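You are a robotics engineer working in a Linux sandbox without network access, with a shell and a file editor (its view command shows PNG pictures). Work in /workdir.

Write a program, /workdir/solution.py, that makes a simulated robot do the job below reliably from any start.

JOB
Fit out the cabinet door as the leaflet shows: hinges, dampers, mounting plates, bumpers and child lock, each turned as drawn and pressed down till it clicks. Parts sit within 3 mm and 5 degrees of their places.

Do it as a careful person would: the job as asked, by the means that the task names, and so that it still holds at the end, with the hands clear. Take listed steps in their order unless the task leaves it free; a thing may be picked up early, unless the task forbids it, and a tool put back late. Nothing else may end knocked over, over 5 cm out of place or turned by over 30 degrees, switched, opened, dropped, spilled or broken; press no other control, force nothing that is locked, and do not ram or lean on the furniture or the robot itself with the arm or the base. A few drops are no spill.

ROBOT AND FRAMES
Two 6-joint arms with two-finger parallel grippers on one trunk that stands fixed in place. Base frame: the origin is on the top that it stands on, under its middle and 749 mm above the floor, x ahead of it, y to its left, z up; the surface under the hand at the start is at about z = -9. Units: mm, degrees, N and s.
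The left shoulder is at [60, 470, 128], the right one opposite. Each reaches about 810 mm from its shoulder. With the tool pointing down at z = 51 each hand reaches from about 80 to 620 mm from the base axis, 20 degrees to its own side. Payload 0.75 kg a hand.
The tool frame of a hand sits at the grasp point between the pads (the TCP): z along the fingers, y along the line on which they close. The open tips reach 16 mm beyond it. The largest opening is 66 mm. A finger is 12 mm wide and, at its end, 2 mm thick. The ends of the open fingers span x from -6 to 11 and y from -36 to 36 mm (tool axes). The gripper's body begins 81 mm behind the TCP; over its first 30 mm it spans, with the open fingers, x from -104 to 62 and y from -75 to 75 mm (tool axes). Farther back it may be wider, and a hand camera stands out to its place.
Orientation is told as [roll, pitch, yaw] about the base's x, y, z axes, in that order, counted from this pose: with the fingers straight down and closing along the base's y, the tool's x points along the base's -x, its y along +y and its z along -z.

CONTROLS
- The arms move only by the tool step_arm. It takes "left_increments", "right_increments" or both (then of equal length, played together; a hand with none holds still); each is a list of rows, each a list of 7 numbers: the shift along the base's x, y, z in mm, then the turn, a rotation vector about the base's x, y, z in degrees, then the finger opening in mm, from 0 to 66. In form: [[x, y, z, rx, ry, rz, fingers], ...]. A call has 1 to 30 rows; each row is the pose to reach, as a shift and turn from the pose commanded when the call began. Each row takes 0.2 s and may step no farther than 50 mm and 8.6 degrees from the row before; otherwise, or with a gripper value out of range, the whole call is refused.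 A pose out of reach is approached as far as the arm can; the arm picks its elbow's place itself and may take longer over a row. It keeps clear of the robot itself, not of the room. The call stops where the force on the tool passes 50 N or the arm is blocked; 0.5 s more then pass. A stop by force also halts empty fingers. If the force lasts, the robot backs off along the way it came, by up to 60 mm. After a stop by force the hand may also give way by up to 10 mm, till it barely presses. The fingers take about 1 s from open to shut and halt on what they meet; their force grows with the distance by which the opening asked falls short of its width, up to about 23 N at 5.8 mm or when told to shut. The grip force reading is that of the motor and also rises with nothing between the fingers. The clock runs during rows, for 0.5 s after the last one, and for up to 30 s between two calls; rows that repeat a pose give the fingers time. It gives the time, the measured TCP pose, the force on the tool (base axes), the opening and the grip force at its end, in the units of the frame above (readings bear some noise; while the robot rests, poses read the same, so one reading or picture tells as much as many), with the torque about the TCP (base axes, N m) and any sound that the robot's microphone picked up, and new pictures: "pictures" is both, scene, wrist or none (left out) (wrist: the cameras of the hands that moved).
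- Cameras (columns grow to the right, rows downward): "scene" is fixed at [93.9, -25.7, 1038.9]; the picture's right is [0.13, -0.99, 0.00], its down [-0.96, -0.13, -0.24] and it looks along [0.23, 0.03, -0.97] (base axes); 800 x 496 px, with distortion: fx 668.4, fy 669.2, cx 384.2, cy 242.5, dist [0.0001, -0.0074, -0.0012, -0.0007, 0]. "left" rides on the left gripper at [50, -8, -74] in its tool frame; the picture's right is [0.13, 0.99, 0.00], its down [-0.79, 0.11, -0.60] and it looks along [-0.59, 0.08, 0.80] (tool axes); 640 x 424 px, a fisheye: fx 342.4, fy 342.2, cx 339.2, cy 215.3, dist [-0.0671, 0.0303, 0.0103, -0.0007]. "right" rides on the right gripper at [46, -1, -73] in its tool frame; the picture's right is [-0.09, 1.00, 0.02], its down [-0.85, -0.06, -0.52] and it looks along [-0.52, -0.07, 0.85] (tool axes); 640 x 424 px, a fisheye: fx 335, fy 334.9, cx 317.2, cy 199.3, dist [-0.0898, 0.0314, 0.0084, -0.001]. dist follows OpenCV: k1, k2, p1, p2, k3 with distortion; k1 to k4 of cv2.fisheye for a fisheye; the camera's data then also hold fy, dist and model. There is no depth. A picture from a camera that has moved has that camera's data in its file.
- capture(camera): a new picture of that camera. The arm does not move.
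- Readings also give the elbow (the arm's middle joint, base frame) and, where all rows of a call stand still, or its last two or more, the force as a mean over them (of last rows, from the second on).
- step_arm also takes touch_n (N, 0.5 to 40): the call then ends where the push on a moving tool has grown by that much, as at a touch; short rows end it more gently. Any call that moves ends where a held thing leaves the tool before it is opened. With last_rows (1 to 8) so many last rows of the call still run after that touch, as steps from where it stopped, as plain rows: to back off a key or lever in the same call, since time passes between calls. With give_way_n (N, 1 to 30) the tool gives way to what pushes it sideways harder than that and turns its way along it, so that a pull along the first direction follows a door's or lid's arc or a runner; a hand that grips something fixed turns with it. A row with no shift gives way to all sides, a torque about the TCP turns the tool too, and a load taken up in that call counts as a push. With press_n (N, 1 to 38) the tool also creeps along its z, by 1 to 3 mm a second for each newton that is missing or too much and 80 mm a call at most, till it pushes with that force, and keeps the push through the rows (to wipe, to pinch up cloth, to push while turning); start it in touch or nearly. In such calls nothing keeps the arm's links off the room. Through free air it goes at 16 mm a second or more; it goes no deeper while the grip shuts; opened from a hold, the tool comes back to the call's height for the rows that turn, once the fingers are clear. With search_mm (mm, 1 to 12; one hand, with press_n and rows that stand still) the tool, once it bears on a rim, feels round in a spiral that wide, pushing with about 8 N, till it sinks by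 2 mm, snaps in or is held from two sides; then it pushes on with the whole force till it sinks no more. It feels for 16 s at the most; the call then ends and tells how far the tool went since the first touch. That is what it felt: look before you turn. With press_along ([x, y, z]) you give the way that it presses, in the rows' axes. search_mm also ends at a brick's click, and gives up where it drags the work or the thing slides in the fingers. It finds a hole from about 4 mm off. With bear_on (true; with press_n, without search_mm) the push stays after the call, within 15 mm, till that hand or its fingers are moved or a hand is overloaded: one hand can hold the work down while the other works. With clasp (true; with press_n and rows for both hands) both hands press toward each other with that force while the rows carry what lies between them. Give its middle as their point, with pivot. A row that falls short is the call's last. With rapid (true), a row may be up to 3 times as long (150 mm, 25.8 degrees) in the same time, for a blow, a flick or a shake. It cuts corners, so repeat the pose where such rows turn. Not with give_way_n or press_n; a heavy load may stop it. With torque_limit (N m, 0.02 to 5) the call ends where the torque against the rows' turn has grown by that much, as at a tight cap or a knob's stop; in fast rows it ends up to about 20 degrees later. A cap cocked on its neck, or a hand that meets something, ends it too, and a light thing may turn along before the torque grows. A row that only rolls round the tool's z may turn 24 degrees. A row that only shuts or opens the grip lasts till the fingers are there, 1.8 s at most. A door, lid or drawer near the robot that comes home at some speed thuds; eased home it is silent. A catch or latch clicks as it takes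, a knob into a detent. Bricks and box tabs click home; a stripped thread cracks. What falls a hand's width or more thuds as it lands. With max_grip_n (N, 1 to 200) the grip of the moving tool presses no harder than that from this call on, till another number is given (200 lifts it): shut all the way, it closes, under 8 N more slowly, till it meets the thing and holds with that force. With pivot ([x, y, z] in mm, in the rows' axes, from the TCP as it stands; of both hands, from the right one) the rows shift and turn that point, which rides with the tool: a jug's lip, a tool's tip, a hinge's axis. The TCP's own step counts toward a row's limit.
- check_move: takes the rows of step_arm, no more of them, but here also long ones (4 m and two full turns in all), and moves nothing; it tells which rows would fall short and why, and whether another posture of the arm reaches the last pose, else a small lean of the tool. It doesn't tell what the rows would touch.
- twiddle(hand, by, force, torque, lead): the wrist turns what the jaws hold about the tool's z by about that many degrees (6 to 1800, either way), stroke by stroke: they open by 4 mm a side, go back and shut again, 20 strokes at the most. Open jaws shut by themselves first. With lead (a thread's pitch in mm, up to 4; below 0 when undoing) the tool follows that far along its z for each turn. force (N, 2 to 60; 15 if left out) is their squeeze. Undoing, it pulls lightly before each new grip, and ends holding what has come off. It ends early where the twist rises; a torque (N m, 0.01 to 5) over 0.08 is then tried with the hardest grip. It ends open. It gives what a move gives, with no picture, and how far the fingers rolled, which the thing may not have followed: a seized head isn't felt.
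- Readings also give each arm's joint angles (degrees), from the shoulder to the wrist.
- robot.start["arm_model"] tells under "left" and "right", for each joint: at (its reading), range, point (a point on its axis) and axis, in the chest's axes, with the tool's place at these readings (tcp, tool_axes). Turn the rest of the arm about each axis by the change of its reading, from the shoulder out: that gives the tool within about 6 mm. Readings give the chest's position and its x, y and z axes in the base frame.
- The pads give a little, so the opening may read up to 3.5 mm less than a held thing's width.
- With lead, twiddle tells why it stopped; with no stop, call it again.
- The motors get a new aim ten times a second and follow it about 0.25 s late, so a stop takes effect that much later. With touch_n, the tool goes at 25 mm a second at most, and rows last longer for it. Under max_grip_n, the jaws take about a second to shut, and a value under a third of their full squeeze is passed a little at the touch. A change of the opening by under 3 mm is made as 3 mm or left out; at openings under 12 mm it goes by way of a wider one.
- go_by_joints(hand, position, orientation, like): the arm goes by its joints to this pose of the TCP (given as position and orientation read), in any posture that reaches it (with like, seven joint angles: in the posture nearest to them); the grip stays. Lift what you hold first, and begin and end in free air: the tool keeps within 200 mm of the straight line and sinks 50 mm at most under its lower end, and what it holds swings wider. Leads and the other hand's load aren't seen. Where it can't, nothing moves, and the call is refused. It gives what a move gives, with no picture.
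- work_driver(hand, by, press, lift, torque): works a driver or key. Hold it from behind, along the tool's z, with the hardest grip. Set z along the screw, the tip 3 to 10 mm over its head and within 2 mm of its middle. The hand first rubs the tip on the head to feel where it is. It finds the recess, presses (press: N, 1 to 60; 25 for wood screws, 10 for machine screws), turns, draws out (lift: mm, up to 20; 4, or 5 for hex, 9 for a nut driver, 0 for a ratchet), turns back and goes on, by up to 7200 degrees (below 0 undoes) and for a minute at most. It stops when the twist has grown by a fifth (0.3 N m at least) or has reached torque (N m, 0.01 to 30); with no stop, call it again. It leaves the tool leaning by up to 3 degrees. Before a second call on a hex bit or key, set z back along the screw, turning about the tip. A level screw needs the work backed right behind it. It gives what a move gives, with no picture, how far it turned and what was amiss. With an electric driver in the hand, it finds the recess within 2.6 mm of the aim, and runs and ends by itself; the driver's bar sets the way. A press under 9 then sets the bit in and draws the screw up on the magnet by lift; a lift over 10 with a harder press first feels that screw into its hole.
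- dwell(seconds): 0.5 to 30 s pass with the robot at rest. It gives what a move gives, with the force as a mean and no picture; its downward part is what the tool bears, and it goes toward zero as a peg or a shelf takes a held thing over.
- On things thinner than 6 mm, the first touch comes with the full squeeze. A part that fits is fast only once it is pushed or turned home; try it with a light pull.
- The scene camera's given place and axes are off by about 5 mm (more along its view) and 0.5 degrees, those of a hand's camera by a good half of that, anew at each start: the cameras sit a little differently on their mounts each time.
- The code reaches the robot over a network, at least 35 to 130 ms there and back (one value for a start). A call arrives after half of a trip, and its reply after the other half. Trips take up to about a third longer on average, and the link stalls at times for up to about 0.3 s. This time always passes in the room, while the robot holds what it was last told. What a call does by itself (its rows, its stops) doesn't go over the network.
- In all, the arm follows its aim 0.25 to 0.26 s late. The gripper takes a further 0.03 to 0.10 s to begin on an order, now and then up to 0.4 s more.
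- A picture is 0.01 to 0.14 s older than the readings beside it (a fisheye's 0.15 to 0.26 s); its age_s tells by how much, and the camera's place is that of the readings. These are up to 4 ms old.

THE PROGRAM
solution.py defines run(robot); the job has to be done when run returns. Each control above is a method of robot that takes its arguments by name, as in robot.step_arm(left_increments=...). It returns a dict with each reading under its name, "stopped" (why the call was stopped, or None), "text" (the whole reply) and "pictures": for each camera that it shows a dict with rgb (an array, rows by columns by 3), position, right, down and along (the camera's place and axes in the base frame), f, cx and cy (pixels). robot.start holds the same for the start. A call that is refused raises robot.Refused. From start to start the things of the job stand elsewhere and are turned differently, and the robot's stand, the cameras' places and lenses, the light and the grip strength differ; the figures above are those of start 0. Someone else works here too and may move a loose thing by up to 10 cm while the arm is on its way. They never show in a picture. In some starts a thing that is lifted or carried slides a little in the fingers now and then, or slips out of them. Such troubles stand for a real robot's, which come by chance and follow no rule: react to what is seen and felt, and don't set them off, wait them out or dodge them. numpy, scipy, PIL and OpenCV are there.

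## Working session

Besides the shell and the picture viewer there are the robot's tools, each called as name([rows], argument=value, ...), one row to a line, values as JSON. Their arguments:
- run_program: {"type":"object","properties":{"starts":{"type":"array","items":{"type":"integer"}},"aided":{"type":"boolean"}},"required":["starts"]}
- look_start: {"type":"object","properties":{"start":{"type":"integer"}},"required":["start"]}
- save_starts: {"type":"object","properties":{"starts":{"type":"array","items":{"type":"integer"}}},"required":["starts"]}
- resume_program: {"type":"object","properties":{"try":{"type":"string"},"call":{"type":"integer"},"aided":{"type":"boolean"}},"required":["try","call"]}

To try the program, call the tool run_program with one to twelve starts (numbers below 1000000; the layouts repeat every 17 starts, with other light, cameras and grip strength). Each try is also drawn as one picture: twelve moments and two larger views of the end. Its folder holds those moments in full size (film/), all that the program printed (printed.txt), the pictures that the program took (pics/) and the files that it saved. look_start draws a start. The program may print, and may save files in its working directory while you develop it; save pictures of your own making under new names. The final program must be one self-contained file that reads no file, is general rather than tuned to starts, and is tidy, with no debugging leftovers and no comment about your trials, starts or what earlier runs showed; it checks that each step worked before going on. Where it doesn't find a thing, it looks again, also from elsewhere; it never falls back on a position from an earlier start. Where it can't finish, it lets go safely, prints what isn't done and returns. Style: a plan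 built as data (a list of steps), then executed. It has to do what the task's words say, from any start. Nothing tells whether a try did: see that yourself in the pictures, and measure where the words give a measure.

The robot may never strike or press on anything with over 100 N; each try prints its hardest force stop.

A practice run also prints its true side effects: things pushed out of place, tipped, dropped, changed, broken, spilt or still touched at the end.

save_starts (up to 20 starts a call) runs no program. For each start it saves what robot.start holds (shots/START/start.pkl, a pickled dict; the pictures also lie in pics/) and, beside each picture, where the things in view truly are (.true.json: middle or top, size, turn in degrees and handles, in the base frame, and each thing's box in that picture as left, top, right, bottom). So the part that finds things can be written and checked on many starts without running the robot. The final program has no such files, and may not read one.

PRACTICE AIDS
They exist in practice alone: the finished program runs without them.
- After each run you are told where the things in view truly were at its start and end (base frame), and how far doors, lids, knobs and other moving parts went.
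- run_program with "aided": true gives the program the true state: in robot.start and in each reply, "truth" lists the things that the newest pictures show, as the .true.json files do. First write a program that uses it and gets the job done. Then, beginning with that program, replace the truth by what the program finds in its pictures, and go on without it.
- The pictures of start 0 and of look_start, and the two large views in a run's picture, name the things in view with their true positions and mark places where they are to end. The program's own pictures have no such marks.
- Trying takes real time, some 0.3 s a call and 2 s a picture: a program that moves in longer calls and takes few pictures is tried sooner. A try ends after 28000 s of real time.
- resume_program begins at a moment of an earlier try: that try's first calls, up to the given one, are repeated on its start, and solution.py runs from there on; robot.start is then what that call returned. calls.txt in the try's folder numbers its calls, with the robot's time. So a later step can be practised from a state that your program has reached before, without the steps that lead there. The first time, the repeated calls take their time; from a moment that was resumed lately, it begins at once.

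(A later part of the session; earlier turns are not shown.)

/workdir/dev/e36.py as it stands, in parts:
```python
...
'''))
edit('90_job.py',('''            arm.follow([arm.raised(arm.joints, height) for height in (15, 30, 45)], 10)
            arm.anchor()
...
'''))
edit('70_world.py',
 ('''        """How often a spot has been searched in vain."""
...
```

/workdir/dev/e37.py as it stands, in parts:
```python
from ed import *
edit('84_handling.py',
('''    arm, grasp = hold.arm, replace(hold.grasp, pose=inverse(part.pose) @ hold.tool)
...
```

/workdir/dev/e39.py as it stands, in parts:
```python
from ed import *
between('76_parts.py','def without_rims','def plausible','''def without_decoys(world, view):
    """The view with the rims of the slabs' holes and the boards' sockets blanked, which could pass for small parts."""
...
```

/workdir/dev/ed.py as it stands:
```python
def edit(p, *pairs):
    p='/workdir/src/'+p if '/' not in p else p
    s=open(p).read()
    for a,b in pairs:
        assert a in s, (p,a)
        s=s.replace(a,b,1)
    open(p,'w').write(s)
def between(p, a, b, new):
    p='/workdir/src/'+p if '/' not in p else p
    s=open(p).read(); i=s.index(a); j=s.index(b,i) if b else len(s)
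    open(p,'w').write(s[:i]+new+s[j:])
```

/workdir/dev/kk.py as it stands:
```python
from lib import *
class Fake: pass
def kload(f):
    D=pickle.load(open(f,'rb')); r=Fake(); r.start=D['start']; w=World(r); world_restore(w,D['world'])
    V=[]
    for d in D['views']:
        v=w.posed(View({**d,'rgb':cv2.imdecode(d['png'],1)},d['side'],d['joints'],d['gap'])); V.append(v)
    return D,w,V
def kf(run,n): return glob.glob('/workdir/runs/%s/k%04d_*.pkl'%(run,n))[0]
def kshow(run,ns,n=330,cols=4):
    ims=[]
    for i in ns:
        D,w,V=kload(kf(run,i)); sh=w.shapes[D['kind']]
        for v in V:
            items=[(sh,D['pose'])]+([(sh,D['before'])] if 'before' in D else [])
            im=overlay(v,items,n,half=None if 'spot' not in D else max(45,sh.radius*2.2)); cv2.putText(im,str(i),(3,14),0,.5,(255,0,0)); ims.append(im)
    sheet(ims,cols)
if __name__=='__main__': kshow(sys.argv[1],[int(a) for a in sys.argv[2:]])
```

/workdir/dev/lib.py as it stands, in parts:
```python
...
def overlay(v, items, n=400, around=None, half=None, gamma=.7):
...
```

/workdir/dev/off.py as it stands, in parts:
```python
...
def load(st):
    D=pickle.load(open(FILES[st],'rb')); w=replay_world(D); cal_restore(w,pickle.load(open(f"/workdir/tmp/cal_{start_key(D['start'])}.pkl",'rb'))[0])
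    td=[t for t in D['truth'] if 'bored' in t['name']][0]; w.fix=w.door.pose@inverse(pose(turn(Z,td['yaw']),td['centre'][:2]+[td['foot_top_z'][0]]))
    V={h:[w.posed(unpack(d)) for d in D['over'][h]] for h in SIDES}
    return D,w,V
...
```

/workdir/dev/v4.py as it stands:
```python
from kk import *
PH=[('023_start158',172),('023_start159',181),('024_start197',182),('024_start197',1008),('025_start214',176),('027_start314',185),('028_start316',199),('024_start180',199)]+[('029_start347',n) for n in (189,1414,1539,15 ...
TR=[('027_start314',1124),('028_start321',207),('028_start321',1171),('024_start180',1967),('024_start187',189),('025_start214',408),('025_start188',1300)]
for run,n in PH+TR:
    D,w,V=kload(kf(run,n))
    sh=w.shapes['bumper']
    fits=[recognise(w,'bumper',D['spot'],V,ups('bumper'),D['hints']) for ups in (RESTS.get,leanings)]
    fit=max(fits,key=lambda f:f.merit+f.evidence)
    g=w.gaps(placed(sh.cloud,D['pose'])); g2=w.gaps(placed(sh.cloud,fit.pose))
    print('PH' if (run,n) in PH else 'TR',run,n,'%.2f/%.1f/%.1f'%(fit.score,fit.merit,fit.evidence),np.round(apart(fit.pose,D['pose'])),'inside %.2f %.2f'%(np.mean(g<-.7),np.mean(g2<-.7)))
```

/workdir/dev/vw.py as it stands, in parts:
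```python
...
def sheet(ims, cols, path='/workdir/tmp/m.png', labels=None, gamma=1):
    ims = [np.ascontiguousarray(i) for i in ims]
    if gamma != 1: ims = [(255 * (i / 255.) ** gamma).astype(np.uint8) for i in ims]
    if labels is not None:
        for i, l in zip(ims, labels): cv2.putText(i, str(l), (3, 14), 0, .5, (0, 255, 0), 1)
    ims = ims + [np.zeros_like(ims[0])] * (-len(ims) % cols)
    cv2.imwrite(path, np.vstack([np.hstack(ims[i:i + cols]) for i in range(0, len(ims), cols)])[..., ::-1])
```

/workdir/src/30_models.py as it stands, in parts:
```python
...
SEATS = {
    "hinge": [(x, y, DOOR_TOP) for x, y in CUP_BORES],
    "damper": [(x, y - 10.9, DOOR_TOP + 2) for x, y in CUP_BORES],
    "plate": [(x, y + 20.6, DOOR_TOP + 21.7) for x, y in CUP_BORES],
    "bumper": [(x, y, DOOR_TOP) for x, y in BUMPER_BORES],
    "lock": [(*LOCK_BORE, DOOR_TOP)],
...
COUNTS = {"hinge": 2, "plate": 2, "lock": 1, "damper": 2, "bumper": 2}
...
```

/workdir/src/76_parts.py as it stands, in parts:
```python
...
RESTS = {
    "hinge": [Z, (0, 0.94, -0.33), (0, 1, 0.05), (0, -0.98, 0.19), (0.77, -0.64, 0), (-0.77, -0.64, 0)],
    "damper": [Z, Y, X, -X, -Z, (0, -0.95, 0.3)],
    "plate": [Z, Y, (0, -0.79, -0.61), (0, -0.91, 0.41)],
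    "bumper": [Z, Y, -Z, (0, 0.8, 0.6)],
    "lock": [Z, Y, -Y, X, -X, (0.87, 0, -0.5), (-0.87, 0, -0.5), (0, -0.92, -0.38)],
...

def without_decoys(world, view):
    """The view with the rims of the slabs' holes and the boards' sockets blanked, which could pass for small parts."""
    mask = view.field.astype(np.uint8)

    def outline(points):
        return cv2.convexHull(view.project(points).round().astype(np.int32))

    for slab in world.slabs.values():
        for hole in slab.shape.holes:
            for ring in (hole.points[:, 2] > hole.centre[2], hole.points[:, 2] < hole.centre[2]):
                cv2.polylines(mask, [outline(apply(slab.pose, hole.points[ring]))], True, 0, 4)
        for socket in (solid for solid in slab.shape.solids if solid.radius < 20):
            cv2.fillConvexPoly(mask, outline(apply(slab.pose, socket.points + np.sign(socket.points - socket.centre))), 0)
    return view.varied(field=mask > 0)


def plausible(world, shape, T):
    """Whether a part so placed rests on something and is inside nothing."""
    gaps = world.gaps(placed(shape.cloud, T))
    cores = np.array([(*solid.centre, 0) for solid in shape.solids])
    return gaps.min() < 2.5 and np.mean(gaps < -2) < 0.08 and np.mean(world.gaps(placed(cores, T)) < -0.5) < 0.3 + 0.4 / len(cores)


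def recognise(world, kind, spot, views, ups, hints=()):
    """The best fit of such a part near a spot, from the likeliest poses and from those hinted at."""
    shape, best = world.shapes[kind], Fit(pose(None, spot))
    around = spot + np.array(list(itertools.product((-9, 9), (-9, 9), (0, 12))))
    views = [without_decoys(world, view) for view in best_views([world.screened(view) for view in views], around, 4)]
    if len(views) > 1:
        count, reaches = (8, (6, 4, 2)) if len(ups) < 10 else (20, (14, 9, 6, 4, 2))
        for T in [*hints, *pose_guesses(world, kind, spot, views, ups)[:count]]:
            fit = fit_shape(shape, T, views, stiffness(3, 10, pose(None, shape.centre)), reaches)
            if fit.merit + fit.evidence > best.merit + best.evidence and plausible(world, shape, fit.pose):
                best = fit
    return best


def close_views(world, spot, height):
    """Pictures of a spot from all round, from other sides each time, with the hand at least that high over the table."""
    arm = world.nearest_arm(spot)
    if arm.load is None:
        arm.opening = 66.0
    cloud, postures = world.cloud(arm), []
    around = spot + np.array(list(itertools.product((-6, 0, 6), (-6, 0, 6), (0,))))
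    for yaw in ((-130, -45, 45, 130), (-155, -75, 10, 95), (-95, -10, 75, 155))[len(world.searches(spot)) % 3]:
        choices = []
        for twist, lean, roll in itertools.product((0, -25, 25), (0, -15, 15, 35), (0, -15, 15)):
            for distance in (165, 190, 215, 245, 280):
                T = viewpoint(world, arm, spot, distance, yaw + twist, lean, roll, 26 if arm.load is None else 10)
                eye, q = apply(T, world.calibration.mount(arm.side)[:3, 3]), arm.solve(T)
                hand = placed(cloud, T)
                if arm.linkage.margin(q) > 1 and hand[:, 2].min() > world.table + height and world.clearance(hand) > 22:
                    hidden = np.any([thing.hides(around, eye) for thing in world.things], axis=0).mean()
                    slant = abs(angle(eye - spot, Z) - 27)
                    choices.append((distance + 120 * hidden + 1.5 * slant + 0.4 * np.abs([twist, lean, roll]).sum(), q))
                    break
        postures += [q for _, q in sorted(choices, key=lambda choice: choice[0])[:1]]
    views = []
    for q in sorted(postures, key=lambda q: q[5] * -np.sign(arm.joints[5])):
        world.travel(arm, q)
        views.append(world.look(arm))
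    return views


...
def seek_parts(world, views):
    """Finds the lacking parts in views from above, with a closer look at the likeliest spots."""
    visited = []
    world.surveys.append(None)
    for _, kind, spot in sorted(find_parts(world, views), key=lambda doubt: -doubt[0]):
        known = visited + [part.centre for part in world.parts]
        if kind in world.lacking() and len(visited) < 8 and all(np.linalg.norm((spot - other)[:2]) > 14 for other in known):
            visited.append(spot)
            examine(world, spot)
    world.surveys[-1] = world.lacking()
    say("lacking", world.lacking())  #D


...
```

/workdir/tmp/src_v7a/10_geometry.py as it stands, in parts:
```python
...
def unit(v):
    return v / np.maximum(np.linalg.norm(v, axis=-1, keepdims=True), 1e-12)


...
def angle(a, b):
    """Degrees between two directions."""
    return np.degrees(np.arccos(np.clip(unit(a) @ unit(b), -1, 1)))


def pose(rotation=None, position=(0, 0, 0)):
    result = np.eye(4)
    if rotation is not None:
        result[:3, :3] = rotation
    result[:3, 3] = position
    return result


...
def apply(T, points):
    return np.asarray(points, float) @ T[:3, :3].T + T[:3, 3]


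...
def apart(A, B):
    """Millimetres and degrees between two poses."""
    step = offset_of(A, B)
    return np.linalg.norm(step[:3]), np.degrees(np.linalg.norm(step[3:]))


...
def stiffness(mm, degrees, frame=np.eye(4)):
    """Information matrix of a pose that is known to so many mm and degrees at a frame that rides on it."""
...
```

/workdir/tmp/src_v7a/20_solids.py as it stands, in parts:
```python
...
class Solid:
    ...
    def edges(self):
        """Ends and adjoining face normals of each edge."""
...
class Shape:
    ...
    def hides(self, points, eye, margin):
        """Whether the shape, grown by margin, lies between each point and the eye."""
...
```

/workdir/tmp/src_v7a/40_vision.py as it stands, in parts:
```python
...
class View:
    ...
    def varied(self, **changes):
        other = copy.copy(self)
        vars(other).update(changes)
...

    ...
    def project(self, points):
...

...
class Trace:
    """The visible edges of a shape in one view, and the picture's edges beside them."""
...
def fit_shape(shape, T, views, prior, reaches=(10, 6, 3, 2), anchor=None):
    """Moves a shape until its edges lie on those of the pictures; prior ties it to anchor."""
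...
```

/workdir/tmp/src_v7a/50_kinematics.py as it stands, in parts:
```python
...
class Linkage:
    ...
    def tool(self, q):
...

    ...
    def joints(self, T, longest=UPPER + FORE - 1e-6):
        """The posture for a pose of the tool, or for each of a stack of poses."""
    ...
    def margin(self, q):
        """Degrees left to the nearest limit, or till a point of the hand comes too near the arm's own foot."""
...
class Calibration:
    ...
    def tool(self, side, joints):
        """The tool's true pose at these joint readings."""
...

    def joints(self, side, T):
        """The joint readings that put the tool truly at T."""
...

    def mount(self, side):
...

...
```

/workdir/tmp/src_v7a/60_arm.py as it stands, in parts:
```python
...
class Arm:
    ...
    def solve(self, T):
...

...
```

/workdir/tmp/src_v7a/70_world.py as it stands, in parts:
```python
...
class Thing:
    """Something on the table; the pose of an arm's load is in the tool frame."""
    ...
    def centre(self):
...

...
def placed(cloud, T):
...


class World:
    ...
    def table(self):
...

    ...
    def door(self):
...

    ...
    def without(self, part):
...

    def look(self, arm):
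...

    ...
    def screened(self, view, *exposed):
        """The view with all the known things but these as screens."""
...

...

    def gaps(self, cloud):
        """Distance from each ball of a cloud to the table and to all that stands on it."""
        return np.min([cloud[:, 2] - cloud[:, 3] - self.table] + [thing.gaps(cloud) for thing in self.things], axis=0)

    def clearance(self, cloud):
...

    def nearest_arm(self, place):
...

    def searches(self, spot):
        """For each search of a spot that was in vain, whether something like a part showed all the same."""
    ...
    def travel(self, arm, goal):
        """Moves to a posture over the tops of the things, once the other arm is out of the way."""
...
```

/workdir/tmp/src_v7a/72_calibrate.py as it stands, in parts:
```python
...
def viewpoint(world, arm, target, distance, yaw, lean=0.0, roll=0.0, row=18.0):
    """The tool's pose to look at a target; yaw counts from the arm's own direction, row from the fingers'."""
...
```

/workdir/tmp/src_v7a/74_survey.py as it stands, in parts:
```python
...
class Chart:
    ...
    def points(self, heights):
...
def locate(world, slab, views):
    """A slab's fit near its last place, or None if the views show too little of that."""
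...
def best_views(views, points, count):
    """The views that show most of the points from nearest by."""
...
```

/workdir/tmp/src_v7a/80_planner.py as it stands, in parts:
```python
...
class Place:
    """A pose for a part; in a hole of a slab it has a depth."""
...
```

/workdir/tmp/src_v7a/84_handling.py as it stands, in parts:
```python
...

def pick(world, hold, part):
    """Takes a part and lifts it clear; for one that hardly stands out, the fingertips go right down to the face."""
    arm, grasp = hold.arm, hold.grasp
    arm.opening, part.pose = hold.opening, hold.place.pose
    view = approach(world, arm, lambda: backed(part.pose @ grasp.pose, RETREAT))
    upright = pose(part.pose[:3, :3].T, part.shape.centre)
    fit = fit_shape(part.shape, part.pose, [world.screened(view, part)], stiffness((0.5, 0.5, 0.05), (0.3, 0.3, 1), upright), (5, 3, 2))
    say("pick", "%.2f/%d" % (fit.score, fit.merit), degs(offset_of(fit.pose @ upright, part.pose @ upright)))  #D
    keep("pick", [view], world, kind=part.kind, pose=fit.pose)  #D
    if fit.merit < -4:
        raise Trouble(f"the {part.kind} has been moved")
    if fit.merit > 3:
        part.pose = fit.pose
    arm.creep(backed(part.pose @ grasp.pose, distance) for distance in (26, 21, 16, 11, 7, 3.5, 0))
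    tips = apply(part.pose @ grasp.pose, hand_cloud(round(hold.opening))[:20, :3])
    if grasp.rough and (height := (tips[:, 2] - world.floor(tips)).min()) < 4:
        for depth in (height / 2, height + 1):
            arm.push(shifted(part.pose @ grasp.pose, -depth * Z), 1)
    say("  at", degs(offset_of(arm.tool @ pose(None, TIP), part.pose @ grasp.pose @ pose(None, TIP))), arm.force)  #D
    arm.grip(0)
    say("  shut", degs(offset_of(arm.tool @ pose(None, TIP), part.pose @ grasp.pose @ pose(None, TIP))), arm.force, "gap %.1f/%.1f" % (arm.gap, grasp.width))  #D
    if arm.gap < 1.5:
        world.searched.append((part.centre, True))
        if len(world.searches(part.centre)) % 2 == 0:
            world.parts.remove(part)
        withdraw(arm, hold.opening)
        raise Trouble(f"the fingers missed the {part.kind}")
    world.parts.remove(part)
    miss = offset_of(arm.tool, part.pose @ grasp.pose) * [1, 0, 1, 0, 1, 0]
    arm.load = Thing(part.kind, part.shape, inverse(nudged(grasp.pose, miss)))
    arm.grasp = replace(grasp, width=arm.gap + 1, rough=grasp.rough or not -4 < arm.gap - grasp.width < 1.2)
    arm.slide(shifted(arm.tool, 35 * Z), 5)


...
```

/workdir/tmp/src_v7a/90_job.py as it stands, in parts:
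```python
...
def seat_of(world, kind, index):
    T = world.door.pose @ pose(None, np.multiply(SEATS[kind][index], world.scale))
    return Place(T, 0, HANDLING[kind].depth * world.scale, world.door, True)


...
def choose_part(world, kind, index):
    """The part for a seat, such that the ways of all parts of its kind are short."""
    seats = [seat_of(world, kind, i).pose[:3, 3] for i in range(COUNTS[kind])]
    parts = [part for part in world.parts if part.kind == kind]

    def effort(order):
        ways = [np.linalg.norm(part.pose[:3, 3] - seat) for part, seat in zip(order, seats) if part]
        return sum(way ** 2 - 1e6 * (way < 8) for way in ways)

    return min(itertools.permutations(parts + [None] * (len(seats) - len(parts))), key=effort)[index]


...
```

```bash
cd /workdir/dev && export OMP_NUM_THREADS=1 OPENBLAS_NUM_THREADS=1 && cat > e41.py <<'E'
from ed import *
edit('70_world.py',('''    def gaps(self, cloud):
        """Distance from each ball''','''    def seats(self, kind):
        """The poses in which such parts are to end."""
        return [self.door.pose @ pose(None, np.multiply(place, self.scale)) for place in SEATS[kind]]

    def gaps(self, cloud):
        """Distance from each ball'''))
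edit('90_job.py',('''    T = world.door.pose @ pose(None, np.multiply(SEATS[kind][index], world.scale))
    return Place(T, 0,''','''    return Place(world.seats(kind)[index], 0,'''),
('''[seat_of(world, kind, i).pose[:3, 3] for i in range(COUNTS[kind])]''','''[seat[:3, 3] for seat in world.seats(kind)]'''))
edit('76_parts.py',('''from the likeliest poses and from those hinted at."""''','''from the likeliest poses, the seats there and the poses hinted at."""'''),
('''        for T in [*hints, *pose_guesses''','''        seats = [T for T in world.seats(kind) if np.linalg.norm((T[:3, 3] - spot)[:2]) < 30]
        for T in [*hints, *seats, *pose_guesses'''),
('''[part.centre for part in world.parts]
''','''[part.centre for part in world.parts if not part.clicked]
'''),
('''                    slant = abs(angle(eye - spot, Z) - 27)
                    choices.append((distance + 120 * hidden + 1.5 * slant + 0.4 * np.abs([twist, lean, roll]).sum(), q))
''','''                    slant, stretch, bend = abs(angle(eye - spot, Z) - 27), max(46 - q[2], 0), np.abs([twist, lean, roll]).sum()
                    choices.append((distance + 120 * hidden + 1.5 * slant + 6 * stretch + 0.4 * bend, q))
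'''))
edit('84_handling.py',('''def pick(world, hold, part):''','''def doubt(world, part):
    """Notes that a part was not as expected; every second time, it has to be found anew."""
    world.searched.append((part.centre, True))
    if len(world.searches(part.centre)) % 2 == 0:
        world.parts.remove(part)


def pick(world, hold, part):'''),
('''    if fit.merit < -4:
''','''    if fit.merit < -4:
        doubt(world, part)
'''),
('''    if arm.gap < 1.5:
        world.searched.append((part.centre, True))
        if len(world.searches(part.centre)) % 2 == 0:
            world.parts.remove(part)
''','''    if not 1.5 < arm.gap < grasp.width + 3:
        doubt(world, part)
'''))
E
python3 e41.py; cat > v7.py <<'E'
from kk import *
import time
R=pickle.load(open('../tmp/v2.pkl','rb'))
for run,k in sorted({r[:2] for r in R if r[5]<38}):
    D,w,V=kload('../runs/%s/%s'%(run,k)); Q=[]
    w.travel=lambda arm,q:Q.append((arm,q)); w.look=lambda arm:None
    w.parts.append(Thing(D['kind'],w.shapes[D['kind']],D['pose']))
    close_views(w,D['spot'],55)
    def d(side,q):
        e=(w.calibration.tool(side,q)@w.calibration.mount(side))[:3,3]-D['spot']
        return '%3d/%3d/%2d/%4d'%(q[2],np.linalg.norm(e),angle(e,Z),np.degrees(np.arctan2(e[1],e[0])))
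    print(run[-3:],k[:5],D['kind'][:3],*[d(v.side,v.joints) for v in sorted(V,key=lambda v:v.joints[5])],'|',*[d(a.side,q) for a,q in sorted(Q,key=lambda x:x[1][5])])
E
python3 v7.py
```

```text
309 k1338 bum  35/165/26/ -28  57/167/25/-113  51/168/25/ 156  41/167/26/ 121 |  69/164/19/ -36  57/164/26/-113  51/164/26/ 156  71/164/19/ 129
310 k1042 pla  33/166/26/  -3  51/165/25/ -88  48/166/17/-143  30/164/17/  64 | 100/164/26/ -83  51/164/26/ -88  49/164/18/-145  67/165/13/  97
311 k0370 hin  88/168/25/ -85  32/166/26/-111  34/167/25/ 179  91/167/25/ 173 |  88/164/26/ -86  67/164/33/-128  71/164/33/-142  91/164/26/ 174
311 k0563 dam 106/189/26/  90  66/165/33/  98  63/165/26/-173  35/190/26/ -90 | 106/189/26/  90  66/165/33/  98  63/164/26/-174  49/164/40/-119
311 k0748 pla  62/165/19/  46  34/164/26/  73  36/164/26/-171  57/164/14/ -89 |  62/164/19/  46  39/164/38/  83  41/164/24/ 131  57/165/13/ -87
311 k0860 pla  79/163/26/ -88  49/165/33/ -90  60/164/33/-145  34/165/ 8/  24 |  79/164/26/ -88  50/164/33/ -90  60/165/33/-144  82/164/19/-153
313 k0528 hin  92/166/25/ -83  34/165/25/-112  28/165/25/-178  93/169/26/ 178 |  92/164/26/ -82  69/164/33/-125  69/164/33/-139  92/164/26/ 177
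314 k0257 hin  37/168/ 8/  67  60/163/34/-126  55/162/34/ 178  84/161/27/ 176 |  49/164/26/ -59  59/165/33/-126  55/164/33/ 179  84/164/26/ 177
314 k0962 bum  45/165/26/  41  61/163/26/ 127  55/164/25/-143  33/169/25/ -58 |  45/164/26/  42  61/164/25/ 127  55/164/26/-142  46/164/25/-107
315 k0357 hin  94/167/25/ -79  36/171/25/ -85  38/166/25/-175  95/167/25/ 178 |  95/164/26/ -81  73/164/33/-124  73/164/33/-138  95/164/26/ 179
315 k0744 dam  98/190/26/ -79  49/164/34/ -87  47/166/25/-175  28/163/40/ 129 |  98/189/26/ -80  78/165/38/-100  47/164/26/-175 101/164/36/-175
317 k0946 pla  34/165/26/   0  52/164/25/ -85  58/166/17/-144  38/164/26/  73 | 102/164/26/ -81  53/164/26/ -86  59/164/18/-143  44/164/17/  66
318 k0770 pla  33/167/25/  16  50/166/25/  76  57/165/18/ 157  30/168/25/ -60 | 101/164/26/  96  50/165/26/  75  56/165/18/ 158  69/164/13/ -84
319 k0863 pla  50/167/25/  18  61/166/25/  79  25/168/18/-131  52/169/26/ -80 |  51/164/25/  19  62/164/25/  79  69/164/24/ 137  54/164/25/ -80
319 k1007 pla  68/166/26/  86  30/165/37/ 105  34/164/33/ 143  66/164/11/ 121 |  69/164/26/  87  77/164/49/ 104  78/165/44/ 150  70/164/19/ 153
320 k0417 hin  34/165/31/ -35  78/167/24/ 147  73/167/25/-155  67/165/26/ -98 |  67/164/17/ -27  78/164/24/ 146  74/165/25/-156  69/164/26/-121
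321 k0916 pla  39/164/25/   9  58/164/26/  95  61/165/25/ 127  35/164/26/ -67 |  46/164/25/  34  58/165/26/  94  53/164/12/-172  45/164/26/-115
322 k0266 hin  47/167/ 8/  69  33/162/24/-140  34/168/25/-173  92/164/26/-178 |  48/164/ 8/  72  68/165/33/-120  69/164/33/-175  92/164/26/-177
322 k0424 dam  88/189/26/ -77  35/193/25/-107  72/164/37/-157  57/166/20/ 136 |  88/189/26/ -77  70/190/33/-120  72/165/38/-157  57/164/19/ 135
324 k0491 dam  32/190/25/   1  57/167/25/-108  57/189/26/-173  45/167/25/ 101 | 103/189/26/ -78  57/164/26/-108  57/189/26/-173  46/164/26/ 101
345 k0543 hin  91/167/26/ -86  34/166/25/-115  32/166/25/-156  90/165/26/ 174 |  90/164/26/ -86  69/164/33/-128  68/164/33/-142  89/164/26/ 174
345 k0939 pla  63/166/19/  46  33/166/38/  83  30/165/12/-171  62/165/13/ -90 |  63/164/19/  46  68/164/25/ 120  71/164/33/ 150  63/164/ 5/-111
347 k0503 hin  91/165/26/ -82  31/165/26/ -87  28/166/25/-178  91/166/26/ 177 |  91/164/26/ -82  70/164/33/-125  70/165/33/-139  91/164/26/ 177
347 k1239 pla  82/165/25/ -84  54/164/33/ -86  58/164/33/-141  32/164/15/ 102 |  82/164/26/ -84  54/164/33/ -86  53/164/25/-156  78/165/11/-119
349 k0372 hin  93/164/25/ -80  37/165/25/-110  42/165/25/-150  96/166/25/ 179 |  93/164/26/ -81  69/164/33/-124  74/165/33/-138  97/164/26/ 179
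351 k1876 bum  61/165/25/ -37  32/168/26/  11  75/164/27/  96  69/165/25/-147 |  62/164/25/ -12  75/164/26/  97  74/165/25/ 162  64/164/25/-112
353 k1798 pla  71/161/27/  87  35/165/36/ 109  31/166/32/ 144  66/166/12/ 124 |  70/164/26/  87  78/165/49/ 104  76/164/44/ 151  65/164/11/ 122
```

```bash
cd /workdir/dev && export OMP_NUM_THREADS=1 OPENBLAS_NUM_THREADS=1 && cat > e42.py <<'E'
from ed import *
between('76_parts.py','def close_views','def find_parts','''def sight_cost(world, spot, eye, eyes):
    """How poorly a camera shows a spot: from afar, past other things, at a bad slant or much as from the other eyes."""
    around = spot + np.array(list(itertools.product((-6, 0, 6), (-6, 0, 6), (0,))))
    hidden = np.any([thing.hides(around, eye) for thing in world.things], axis=0).mean()
    likeness = sum(max(22 - angle(eye - spot, other - spot), 0) for other in eyes)
    return np.linalg.norm(eye - spot) + 120 * hidden + 1.5 * abs(angle(eye - spot, Z) - 27) + likeness


def close_views(world, spot, height):
    """Pictures of a spot from all round, from other sides each time, with the hand at least that high over the table.

    A nearly straight elbow is avoided, since the camera's place is less certain with it."""
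    arm = world.nearest_arm(spot)
    if arm.load is None:
        arm.opening = 66.0
    cloud, postures, eyes = world.cloud(arm), [], []
    for yaw in ((-130, -45, 45, 130), (-155, -75, 10, 95), (-95, -10, 75, 155))[len(world.searches(spot)) % 3]:
        choices = []
        for twist, lean, roll in itertools.product((0, -25, 25), (0, -15, 15, 35), (0, -15, 15)):
            for distance in (165, 190, 215, 245, 280):
                T = viewpoint(world, arm, spot, distance, yaw + twist, lean, roll, 26 if arm.load is None else 10)
                eye, q = apply(T, world.calibration.mount(arm.side)[:3, 3]), arm.solve(T)
                hand = placed(cloud, T)
                if arm.linkage.margin(q) > 1 and hand[:, 2].min() > world.table + height and world.clearance(hand) > 22:
                    strain = 0.4 * np.abs([twist, lean, roll]).sum() + 8 * max(41 - q[2], 0)
                    choices.append((sight_cost(world, spot, eye, eyes) + strain, q, eye))
                    break
        if choices:
            _, q, eye = min(choices, key=lambda choice: choice[0])
            postures.append(q)
            eyes.append(eye)
    views = []
    for q in sorted(postures, key=lambda q: q[5] * -np.sign(arm.joints[5])):
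        world.travel(arm, q)
        views.append(world.look(arm))
    return views


''')
E
python3 e42.py; cat > v7.py <<'E'
from kk import *
import time
R=pickle.load(open('../tmp/v2.pkl','rb'))
L=sorted({r[:2] for r in R if r[5]<38})+sorted({r[:2] for r in R})[::25]
for run,k in L:
    D,w,V=kload('../runs/%s/%s'%(run,k)); Q=[]
    w.travel=lambda arm,q:Q.append((arm.side,q)); w.look=lambda arm:None
    w.parts.append(Thing(D['kind'],w.shapes[D['kind']],D['pose']))
    close_views(w,D['spot'],55)
    def d(L):
        E=np.array([(w.calibration.tool(side,q)@w.calibration.mount(side))[:3,3]-D['spot'] for side,q in L]); U=unit(E)
        return 'q2 %3d dist %3d slant %2d tri %.2f'%(min(q[2] for s,q in L),np.linalg.norm(E,axis=1).mean(),max(angle(e,Z) for e in E),np.linalg.eigvalsh(len(U)*np.eye(3)-U.T@U)[0])
    print(run[-3:],k[:5],D['kind'][:3],d([(v.side,v.joints) for v in V]),'|',d(Q))
E
python3 v7.py
```

```text
309 k1338 bum q2  35 dist 167 slant 26 tri 0.72 | q2  41 dist 164 slant 26 tri 0.64
310 k1042 pla q2  30 dist 165 slant 26 tri 0.51 | q2  40 dist 164 slant 26 tri 0.46
311 k0370 hin q2  32 dist 167 slant 26 tri 0.36 | q2  68 dist 164 slant 38 tri 0.38
311 k0563 dam q2  35 dist 177 slant 33 tri 0.76 | q2  49 dist 171 slant 40 tri 0.86
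311 k0748 pla q2  34 dist 164 slant 26 tri 0.53 | q2  39 dist 164 slant 38 tri 0.52
311 k0860 pla q2  34 dist 164 slant 33 tri 0.42 | q2  41 dist 164 slant 33 tri 0.40
313 k0528 hin q2  28 dist 166 slant 26 tri 0.34 | q2  69 dist 164 slant 38 tri 0.38
314 k0257 hin q2  37 dist 163 slant 34 tri 0.44 | q2  37 dist 164 slant 33 tri 0.43
314 k0962 bum q2  33 dist 165 slant 26 tri 0.76 | q2  45 dist 164 slant 26 tri 0.72
315 k0357 hin q2  36 dist 167 slant 25 tri 0.41 | q2  41 dist 164 slant 38 tri 0.34
315 k0744 dam q2  28 dist 171 slant 40 tri 0.91 | q2  47 dist 164 slant 38 tri 0.48
317 k0946 pla q2  34 dist 165 slant 26 tri 0.64 | q2  44 dist 164 slant 26 tri 0.41
318 k0770 pla q2  30 dist 167 slant 25 tri 0.59 | q2  36 dist 164 slant 26 tri 0.63
319 k0863 pla q2  25 dist 167 slant 26 tri 0.64 | q2  51 dist 164 slant 25 tri 0.68
319 k1007 pla q2  30 dist 165 slant 37 tri 0.23 | q2  41 dist 164 slant 49 tri 0.41
320 k0417 hin q2  34 dist 166 slant 31 tri 0.66 | q2  65 dist 164 slant 26 tri 0.56
321 k0916 pla q2  35 dist 164 slant 26 tri 0.68 | q2  39 dist 164 slant 26 tri 0.62
322 k0266 hin q2  33 dist 165 slant 26 tri 0.25 | q2  48 dist 164 slant 33 tri 0.43
322 k0424 dam q2  35 dist 178 slant 37 tri 0.53 | q2  57 dist 177 slant 38 tri 0.55
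324 k0491 dam q2  32 dist 179 slant 26 tri 0.75 | q2  40 dist 171 slant 34 tri 0.90
345 k0543 hin q2  32 dist 166 slant 26 tri 0.28 | q2  68 dist 164 slant 38 tri 0.38
345 k0939 pla q2  30 dist 166 slant 38 tri 0.53 | q2  37 dist 164 slant 25 tri 0.29
347 k0503 hin q2  28 dist 165 slant 26 tri 0.43 | q2  70 dist 164 slant 38 tri 0.38
347 k1239 pla q2  32 dist 164 slant 33 tri 0.55 | q2  45 dist 164 slant 33 tri 0.31
349 k0372 hin q2  37 dist 165 slant 25 tri 0.28 | q2  41 dist 164 slant 33 tri 0.35
351 k1876 bum q2  32 dist 165 slant 27 tri 0.75 | q2  62 dist 164 slant 26 tri 0.75
353 k1798 pla q2  31 dist 165 slant 36 tri 0.22 | q2  38 dist 164 slant 40 tri 0.31
308 k0258 hin q2  86 dist 165 slant 31 tri 0.73 | q2  86 dist 164 slant 31 tri 0.73
309 k1338 bum q2  35 dist 167 slant 26 tri 0.72 | q2  41 dist 164 slant 26 tri 0.64
311 k0860 pla q2  34 dist 164 slant 33 tri 0.42 | q2  41 dist 164 slant 33 tri 0.40
313 k0803 pla q2  42 dist 166 slant 25 tri 0.63 | q2  41 dist 165 slant 26 tri 0.64
315 k0486 dam q2  61 dist 165 slant 26 tri 0.77 | q2  61 dist 164 slant 26 tri 0.77
316 k1497 bum q2  87 dist 164 slant 32 tri 0.52 | q2  88 dist 164 slant 32 tri 0.51
318 k1193 loc q2  66 dist 166 slant 26 tri 0.76 | q2  66 dist 164 slant 26 tri 0.77
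320 k1105 bum q2  47 dist 166 slant 26 tri 0.75 | q2  47 dist 164 slant 26 tri 0.77
322 k0921 pla q2  70 dist 165 slant 26 tri 0.61 | q2  67 dist 164 slant 26 tri 0.57
324 k1501 bum q2  94 dist 164 slant 26 tri 0.65 | q2  93 dist 164 slant 26 tri 0.66
344 k0454 hin q2  65 dist 165 slant 26 tri 0.39 | q2  63 dist 164 slant 26 tri 0.41
345 k0676 dam q2  45 dist 167 slant 26 tri 0.75 | q2  45 dist 164 slant 26 tri 0.77
349 k0841 dam q2  78 dist 165 slant 26 tri 0.77 | q2  78 dist 164 slant 26 tri 0.76
351 k1876 bum q2  32 dist 165 slant 27 tri 0.75 | q2  62 dist 164 slant 26 tri 0.75
```

```bash
cd /workdir/dev && export OMP_NUM_THREADS=1 OPENBLAS_NUM_THREADS=1 && cat > v8.py <<'E'
from kk import *
def seatfit(w,kind,T,V):
    sh=w.shapes[kind]; around=T[:3,3]+np.array(list(itertools.product((-9, 9), (-9, 9), (0, 12))))
    B=[without_decoys(w,v) for v in best_views([w.screened(v) for v in V],around,4)]
    fit=fit_shape(sh,T,B,stiffness(3,10,pose(None,sh.centre)),(6,4,2))
    return fit.score,fit.merit,fit.evidence,plausible(w,sh,fit.pose)
res={}
for f in sorted(glob.glob('../runs/02[789]_*/k*_examine.pkl')):
    D=pickle.load(open(f,'rb'))
    if D['kind'] not in('hinge','damper') or not D['hints']: continue
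    D,w,V=kload(f)
    i=[i for i,T in enumerate(w.seats(D['kind'])) if apart(T,D['pose'])[0]<4]
    if not i: continue
    w.parts.append(Thing(D['kind'],w.shapes[D['kind']],D['pose'],True))
    for kind in ('damper','plate') if D['kind']=='hinge' else ('plate',):
        res.setdefault('close empty '+kind,[]).append(seatfit(w,kind,w.seats(kind)[i[0]],V))
for f in sorted(glob.glob('../runs/02[3-9]_*/k*_survey.pkl')):
    if int(f[-15:-11])<300 and '027' not in f: continue
    D,w,V=kload(f)
    if locate(w,w.door,V).score<.5 or apart(locate(w,w.door,V).pose,w.door.pose)[0]>2: continue
    for kind in COUNTS:
        for T in w.seats(kind):
            p=[p for p in w.parts if p.kind==kind and np.linalg.norm((p.pose-T)[:3,3])<3]
            if p:
                with w.without(p[0]): res.setdefault('far full '+kind,[]).append(seatfit(w,kind,T,V))
            elif '345' not in f: res.setdefault('far empty '+kind,[]).append(seatfit(w,kind,T,V))
for k in sorted(res):
    A=np.array(res[k]); print(k,len(A),'score',np.percentile(A[:,0],[0,10,50,90,100]).round(2),'merit',np.percentile(A[:,1],[0,10,50,90,100]).round(),'ev',np.percentile(A[:,2],[0,10,50,90,100]).round(),'plaus %.2f'%A[:,3].mean())
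E
time python3 v8.py
```

```text
close empty damper 44 score [0.19 0.21 0.24 0.28 0.56] merit [-23. -21. -15.  -9.  10.] ev [-27. -24. -16.  -8.  12.] plaus 0.98
close empty plate 89 score [0.   0.09 0.14 0.2  0.27] merit [-73. -64. -48. -27.   0.] ev [-94. -83. -60. -33.   0.] plaus 0.98
far empty bumper 186 score [0.01 0.02 0.05 0.1  0.14] merit [-16. -14. -12. -10.  -7.] ev [-23. -20. -17. -13.  -9.] plaus 0.54
far empty damper 77 score [0.1  0.12 0.19 0.31 0.39] merit [-26. -19. -10.  -2.   3.] ev [-31. -24. -11.  -2.   4.] plaus 0.88
far empty hinge 47 score [0.07 0.1  0.13 0.17 0.19] merit [-61. -58. -45. -30. -24.] ev [-84. -75. -58. -38. -31.] plaus 0.68
far empty lock 112 score [0.01 0.03 0.05 0.08 0.12] merit [-75. -68. -58. -50. -44.] ev [-104.  -96.  -82.  -68.  -64.] plaus 0.88
far empty plate 132 score [0.08 0.13 0.19 0.25 0.33] merit [-58. -41. -26. -13.  -3.] ev [-76. -55. -30. -15.  -1.] plaus 0.61
far full bumper 38 score [0.47 0.74 0.79 0.81 0.81] merit [ 4. 13. 15. 17. 19.] ev [ 6. 13. 15. 16. 17.] plaus 1.00
far full damper 177 score [0.31 0.42 0.5  0.54 0.57] merit [-1.  5. 10. 14. 17.] ev [ 0.  8. 14. 19. 23.] plaus 1.00
far full hinge 207 score [0.4  0.47 0.55 0.61 0.66] merit [ 8. 20. 32. 51. 73.] ev [16. 31. 45. 66. 89.] plaus 1.00
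far full plate 92 score [0.35 0.47 0.53 0.56 0.62] merit [ 1. 17. 29. 37. 43.] ev [ 7. 28. 43. 52. 57.] plaus 0.99
real	4m44.891s
user	4m42.308s
sys	0m2.283s
```

```bash
cd /workdir/dev && export OMP_NUM_THREADS=1 OPENBLAS_NUM_THREADS=1 && cat > v9.py <<'E'
from kk import *
ims=[]
for f in sorted(glob.glob('../runs/02[789]_*/k*_examine.pkl')):
    D=pickle.load(open(f,'rb'))
    if D['kind']!='hinge' or not D['hints']: continue
    D,w,V=kload(f)
    i=[i for i,T in enumerate(w.seats(D['kind'])) if apart(T,D['pose'])[0]<4]
    if not i: continue
    w.parts.append(Thing(D['kind'],w.shapes[D['kind']],D['pose'],True))
    spot=w.seats('hinge')[i[0]][:3,3]+6*Z; o=[]
    for kind in ('damper','bumper'):
        fit=max((recognise(w,kind,spot,V,ups(kind)) for ups in ((RESTS.get,leanings) if kind=='bumper' else (RESTS.get,))),key=lambda f:f.merit+f.evidence)
        o.append('%.2f/%d/%d'%(fit.score,fit.merit,fit.evidence))
        if fit.evidence>=5.5: ims+=[overlay(v,[(w.shapes[kind],fit.pose)],170,half=70) for v in V]
    print(f[-21:-12],*o,flush=True)
sheet(ims[:48],8)
E
time python3 v9.py | paste - - -
```

```text
308/k0258 0.00/0/0 0.55/8/9	308/k0349 0.00/0/0 0.44/3/5	309/k0336 0.00/0/0 0.47/5/7
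310/k0440 0.36/1/0 0.49/7/7	310/k0538 0.36/1/1 0.51/8/10	311/k0281 0.00/0/0 0.53/7/9
311/k0370 0.34/0/1 0.49/7/5	312/k0259 0.00/0/0 0.47/4/5	312/k0361 0.00/0/0 0.52/8/9
313/k0307 0.00/0/0 0.42/2/6	313/k0528 0.00/0/0 0.51/7/8	314/k0257 0.37/2/3 0.46/2/4
314/k0348 0.00/0/0 0.55/8/10	315/k0265 0.43/3/4 0.50/10/9	315/k0357 0.00/0/0 0.47/7/5
316/k0269 0.00/0/0 0.45/5/6	316/k0360 0.00/0/0 0.43/4/6	317/k0259 0.00/0/0 0.44/3/5
317/k0354 0.00/0/0 0.43/5/4	318/k0258 0.00/0/0 0.47/6/8	318/k0344 0.00/0/0 0.50/7/7
319/k0255 0.00/0/0 0.44/3/5	319/k0357 0.00/0/0 0.53/9/9	320/k0417 0.00/0/0 0.36/0/4
321/k0282 0.00/0/0 0.38/1/4	321/k0421 0.00/0/0 0.55/8/8	322/k0266 0.35/0/1 0.53/5/6
324/k0262 0.00/0/0 0.53/7/8	324/k0353 0.00/0/0 0.55/9/9	342/k0428 0.00/0/0 0.54/7/8
342/k0521 0.00/0/0 0.42/2/5	342/k1342 0.39/2/2 0.00/0/0	344/k0454 0.00/0/0 0.45/3/7
344/k0746 0.00/0/0 0.53/7/8	345/k0450 0.38/3/4 0.58/11/11	345/k0543 0.37/2/0 0.46/7/6
347/k0403 0.00/0/0 0.51/8/7	347/k0503 0.00/0/0 0.42/4/7	349/k0269 0.00/0/0 0.50/8/9
349/k0372 0.00/0/0 0.52/8/8	351/k0393 0.00/0/0 0.44/4/6	351/k0485 0.00/0/0 0.41/2/6
353/k0295 0.00/0/0 0.39/1/5	353/k0520 0.00/0/0 0.45/6/6	
real	1m34.835s
user	1m34.203s
sys	0m0.394s
```

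View /workdir/tmp/m.png

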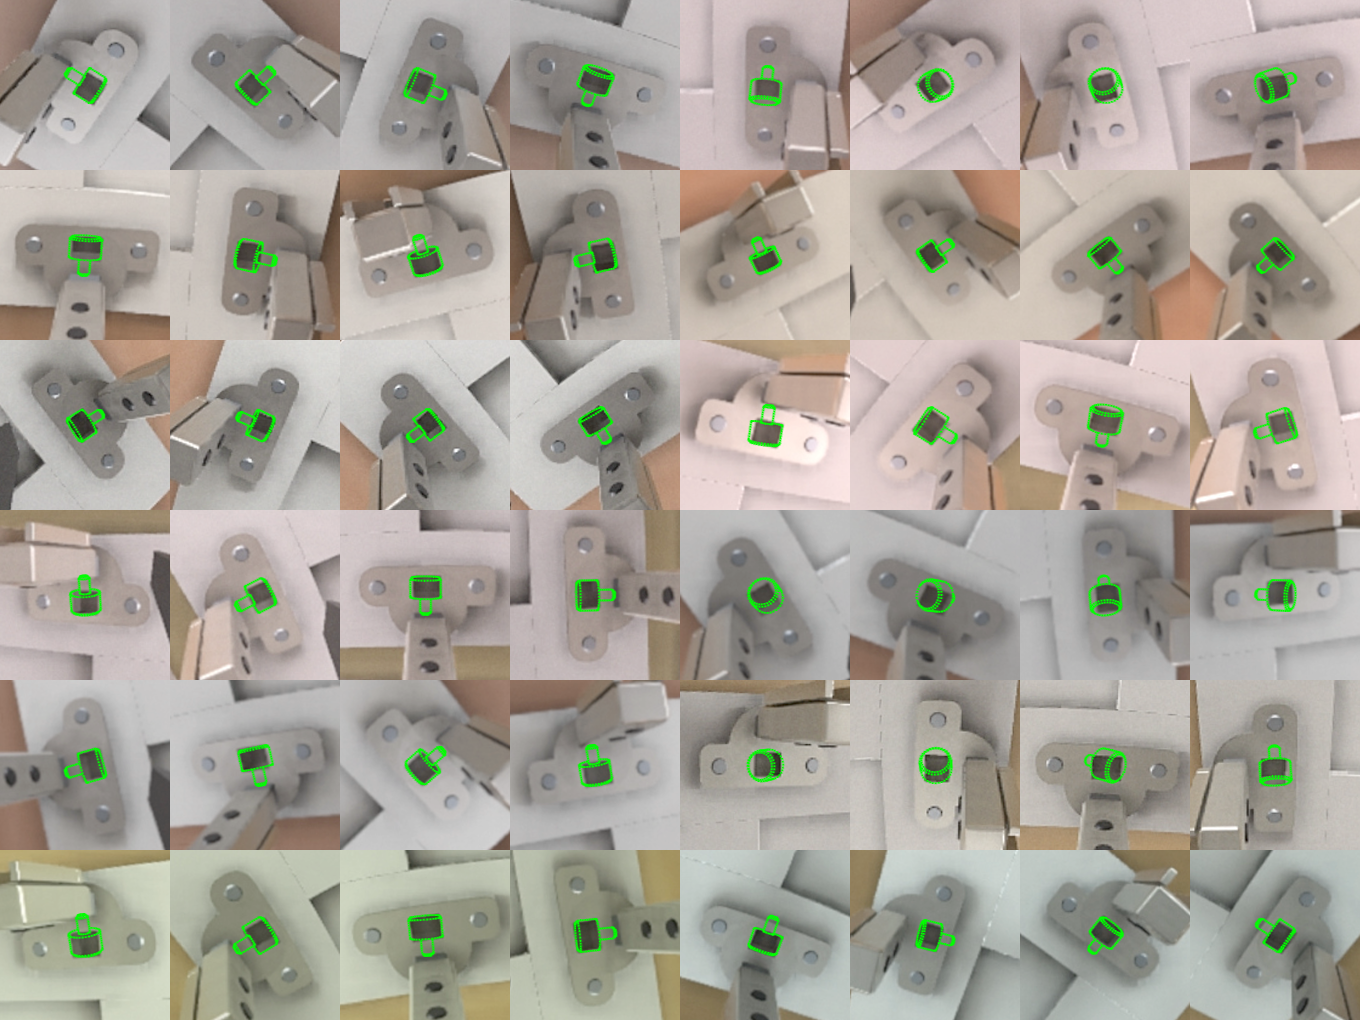

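```bash
cd /workdir/dev && export OMP_NUM_THREADS=1 OPENBLAS_NUM_THREADS=1 && cat > e43.py <<'E'
from ed import *
between('76_parts.py','def without_decoys','def plausible','''def without_decoys(world, view, neighbours):
    """The view without what could pass for a small part: the rims of holes, the boards' sockets and the neighbours' edges."""
    mask = np.ones(view.field.shape, np.uint8)

    def outline(points):
        return cv2.convexHull(view.project(points).round().astype(np.int32))

    for slab in world.slabs.values():
        for hole in slab.shape.holes:
            for ring in (hole.points[:, 2] > hole.centre[2], hole.points[:, 2] < hole.centre[2]):
                cv2.polylines(mask, [outline(apply(slab.pose, hole.points[ring]))], True, 0)
        for socket in (solid for solid in slab.shape.solids if solid.radius < 20):
            cv2.fillConvexPoly(mask, outline(apply(slab.pose, socket.points)), 0)
    for part in neighbours:
        column, row = Trace(part.shape, part.pose, view.varied(screens=[]), 0).pixels.round().astype(int).T
        mask[row, column] = 0
    return view.varied(field=view.field & (cv2.erode(mask, cv2.getStructuringElement(cv2.MORPH_ELLIPSE, (5, 5))) > 0))


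''')
edit('76_parts.py',('''    views = [without_decoys(world, view) for''','''    neighbours = [part for part in world.parts if kind == "bumper" and np.linalg.norm(part.centre - spot) < 100]
    views = [without_decoys(world, view, neighbours) for'''))
E
python3 e43.py; python3 v4.py | cut -c1-60 | paste - -; sed -i "s/D\['kind'\]!='hinge'/D['kind'] not in ('hinge','damper','plate')/; s/for kind in ('damper','bumper')/for kind in ('bumper',)/" v9.py; time python3 v9.py | paste - - - - - -
```

```text
PH 023_start158 172 0.41/0.7/1.6 [ 4. 33.] inside 0.09 0.11	PH 023_start159 181 0.49/3.3/5.1 [ 8. 34.] inside 0.14 0.05
PH 024_start197 182 0.30/-0.0/0.8 [  5. 178.] inside 0.14 0.	PH 024_start197 1008 0.00/0.0/0.0 [  1. 178.] inside 0.13 0.
PH 025_start214 176 0.00/0.0/0.0 [ 12. 178.] inside 0.13 0.1	PH 027_start314 185 0.00/0.0/0.0 [ 14. 179.] inside 0.25 0.1
PH 028_start316 199 0.26/0.2/0.3 [ 7. 86.] inside 0.16 0.37	PH 024_start180 199 0.00/0.0/0.0 [11.  9.] inside 0.30 0.16
PH 029_start347 189 0.32/0.1/0.1 [ 7. 85.] inside 0.18 0.04	PH 029_start347 1414 0.32/0.1/1.5 [ 8. 99.] inside 0.13 0.20
PH 029_start347 1539 0.54/1.0/1.3 [ 3. 92.] inside 0.14 0.22	PH 029_start347 1552 0.32/-0.0/1.1 [  7. 168.] inside 0.25 0
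PH 029_start347 1573 0.31/-0.0/1.0 [  8. 174.] inside 0.18 0	PH 029_start347 1593 0.00/0.0/0.0 [  0. 178.] inside 0.25 0.
TR 027_start314 1124 0.56/7.6/8.0 [0. 5.] inside 0.02 0.02	TR 028_start321 207 0.46/5.8/7.1 [0. 5.] inside 0.13 0.14
TR 028_start321 1171 0.43/5.6/8.6 [0. 1.] inside 0.11 0.11	TR 024_start180 1967 0.37/2.0/10.1 [0. 1.] inside 0.00 0.00
TR 024_start187 189 0.39/4.6/11.5 [0. 3.] inside 0.00 0.00	TR 025_start214 408 0.37/2.4/9.9 [0. 1.] inside 0.00 0.00
TR 025_start188 1300 0.51/10.5/13.9 [0. 2.] inside 0.00 0.00	
308/k0258 0.00/0/0	308/k0349 0.33/0/0	308/k0535 0.00/0/0	308/k0725 0.00/0/0	308/k0822 0.00/0/0	308/k0922 0.00/0/0
309/k0336 0.00/0/0	309/k0475 0.34/0/0	309/k0651 0.00/0/0	309/k1026 0.00/0/0	309/k1114 0.00/0/0	310/k0440 0.00/0/0
310/k0538 0.00/0/0	310/k0628 0.00/0/0	310/k0839 0.00/0/0	310/k0941 0.00/0/0	310/k1042 0.00/0/0	311/k0281 0.00/0/0
311/k0370 0.00/0/0	311/k0563 0.00/0/0	311/k0655 0.00/0/0	311/k0748 0.00/0/0	311/k0860 0.00/0/0	312/k0259 0.34/0/0
312/k0361 0.00/0/0	312/k0564 0.00/0/0	312/k0712 0.00/0/0	312/k0818 0.00/0/0	312/k0989 0.00/0/0	313/k0307 0.00/0/0
313/k0528 0.00/0/0	313/k0614 0.00/0/0	313/k0703 0.00/0/0	313/k0803 0.00/0/0	313/k0895 0.00/0/0	314/k0257 0.41/0/1
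314/k0348 0.00/0/0	314/k0492 0.00/0/0	314/k0586 0.00/0/0	314/k0732 0.00/0/0	314/k0823 0.00/0/0	315/k0265 0.00/0/0
315/k0357 0.00/0/0	315/k0551 0.00/0/0	315/k0744 0.00/0/0	315/k0854 0.00/0/0	315/k1008 0.00/0/0	316/k0269 0.00/0/0
316/k0360 0.00/0/0	316/k0509 0.00/0/0	316/k0654 0.00/0/0	316/k0751 0.00/0/0	316/k0841 0.00/0/0	317/k0259 0.00/0/0
317/k0354 0.00/0/0	317/k0539 0.00/0/0	317/k0747 0.00/0/0	317/k0844 0.00/0/0	317/k0946 0.00/0/0	318/k0258 0.00/0/0
318/k0344 0.30/0/0	318/k0444 0.00/0/0	318/k0643 0.00/0/0	318/k0770 0.00/0/0	319/k0255 0.00/0/0	319/k0357 0.00/0/0
319/k0542 0.00/0/0	319/k0763 0.00/0/0	319/k0863 0.00/0/0	319/k1007 0.00/0/0	320/k0417 0.00/0/0	320/k0610 0.00/0/0
320/k0705 0.00/0/0	320/k0804 0.29/0/0	321/k0282 0.00/0/0	321/k0421 0.00/0/0	321/k0611 0.00/0/0	321/k0806 0.00/0/0
321/k0916 0.00/0/0	321/k1006 0.00/0/0	322/k0266 0.00/0/0	322/k0424 0.00/0/0	322/k0604 0.00/0/0	322/k0811 0.00/0/0
322/k0921 0.00/0/0	324/k0262 0.00/0/0	324/k0353 0.00/0/0	324/k0491 0.00/0/0	324/k0595 0.00/0/0	324/k0691 0.00/0/0
324/k0784 0.00/0/0	342/k0428 0.00/0/0	342/k0521 0.00/0/0	342/k0706 0.00/0/0	342/k0896 0.00/0/0	342/k1194 0.00/0/0
342/k1342 0.00/0/0	342/k1379 0.00/0/0	342/k1419 0.00/0/0	344/k0454 0.00/0/0	344/k0746 0.32/0/0	344/k1084 0.00/0/0
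344/k1287 0.00/0/0	344/k1525 0.00/0/0	344/k1820 0.00/0/0	345/k0450 0.00/0/0	345/k0543 0.00/0/0	345/k0735 0.00/0/0
345/k0843 0.00/0/0	345/k0939 0.00/0/0	347/k0403 0.30/0/0	347/k0503 0.00/0/0	347/k0600 0.00/0/0	347/k0836 0.00/0/0
347/k1073 0.00/0/0	347/k1239 0.00/0/0	349/k0269 0.00/0/0	349/k0372 0.00/0/0	349/k0571 0.00/0/0	349/k0909 0.00/0/0
349/k1007 0.00/0/0	349/k1312 0.00/0/0	351/k0393 0.00/0/0	351/k0485 0.00/0/0	351/k0835 0.00/0/0	351/k1451 0.00/0/0
351/k1555 0.00/0/0	353/k0295 0.00/0/0	353/k0520 0.00/0/0	353/k0856 0.00/0/0	353/k1041 0.00/0/0	353/k1329 0.00/0/0
353/k1798 0.00/0/0					Traceback (most recent call last):
  File "/workdir/dev/v9.py", line 16, in <module>
    sheet(ims[:48],8)
    ~~~~~^^^^^^^^^^^^
  File "/workdir/dev/vw.py", line 20, in sheet
    ims = ims + [np.zeros_like(ims[0])] * (-len(ims) % cols)
                               ~~~^^^
IndexError: list index out of range

real	2m19.098s
user	2m18.047s
sys	0m0.920s
```

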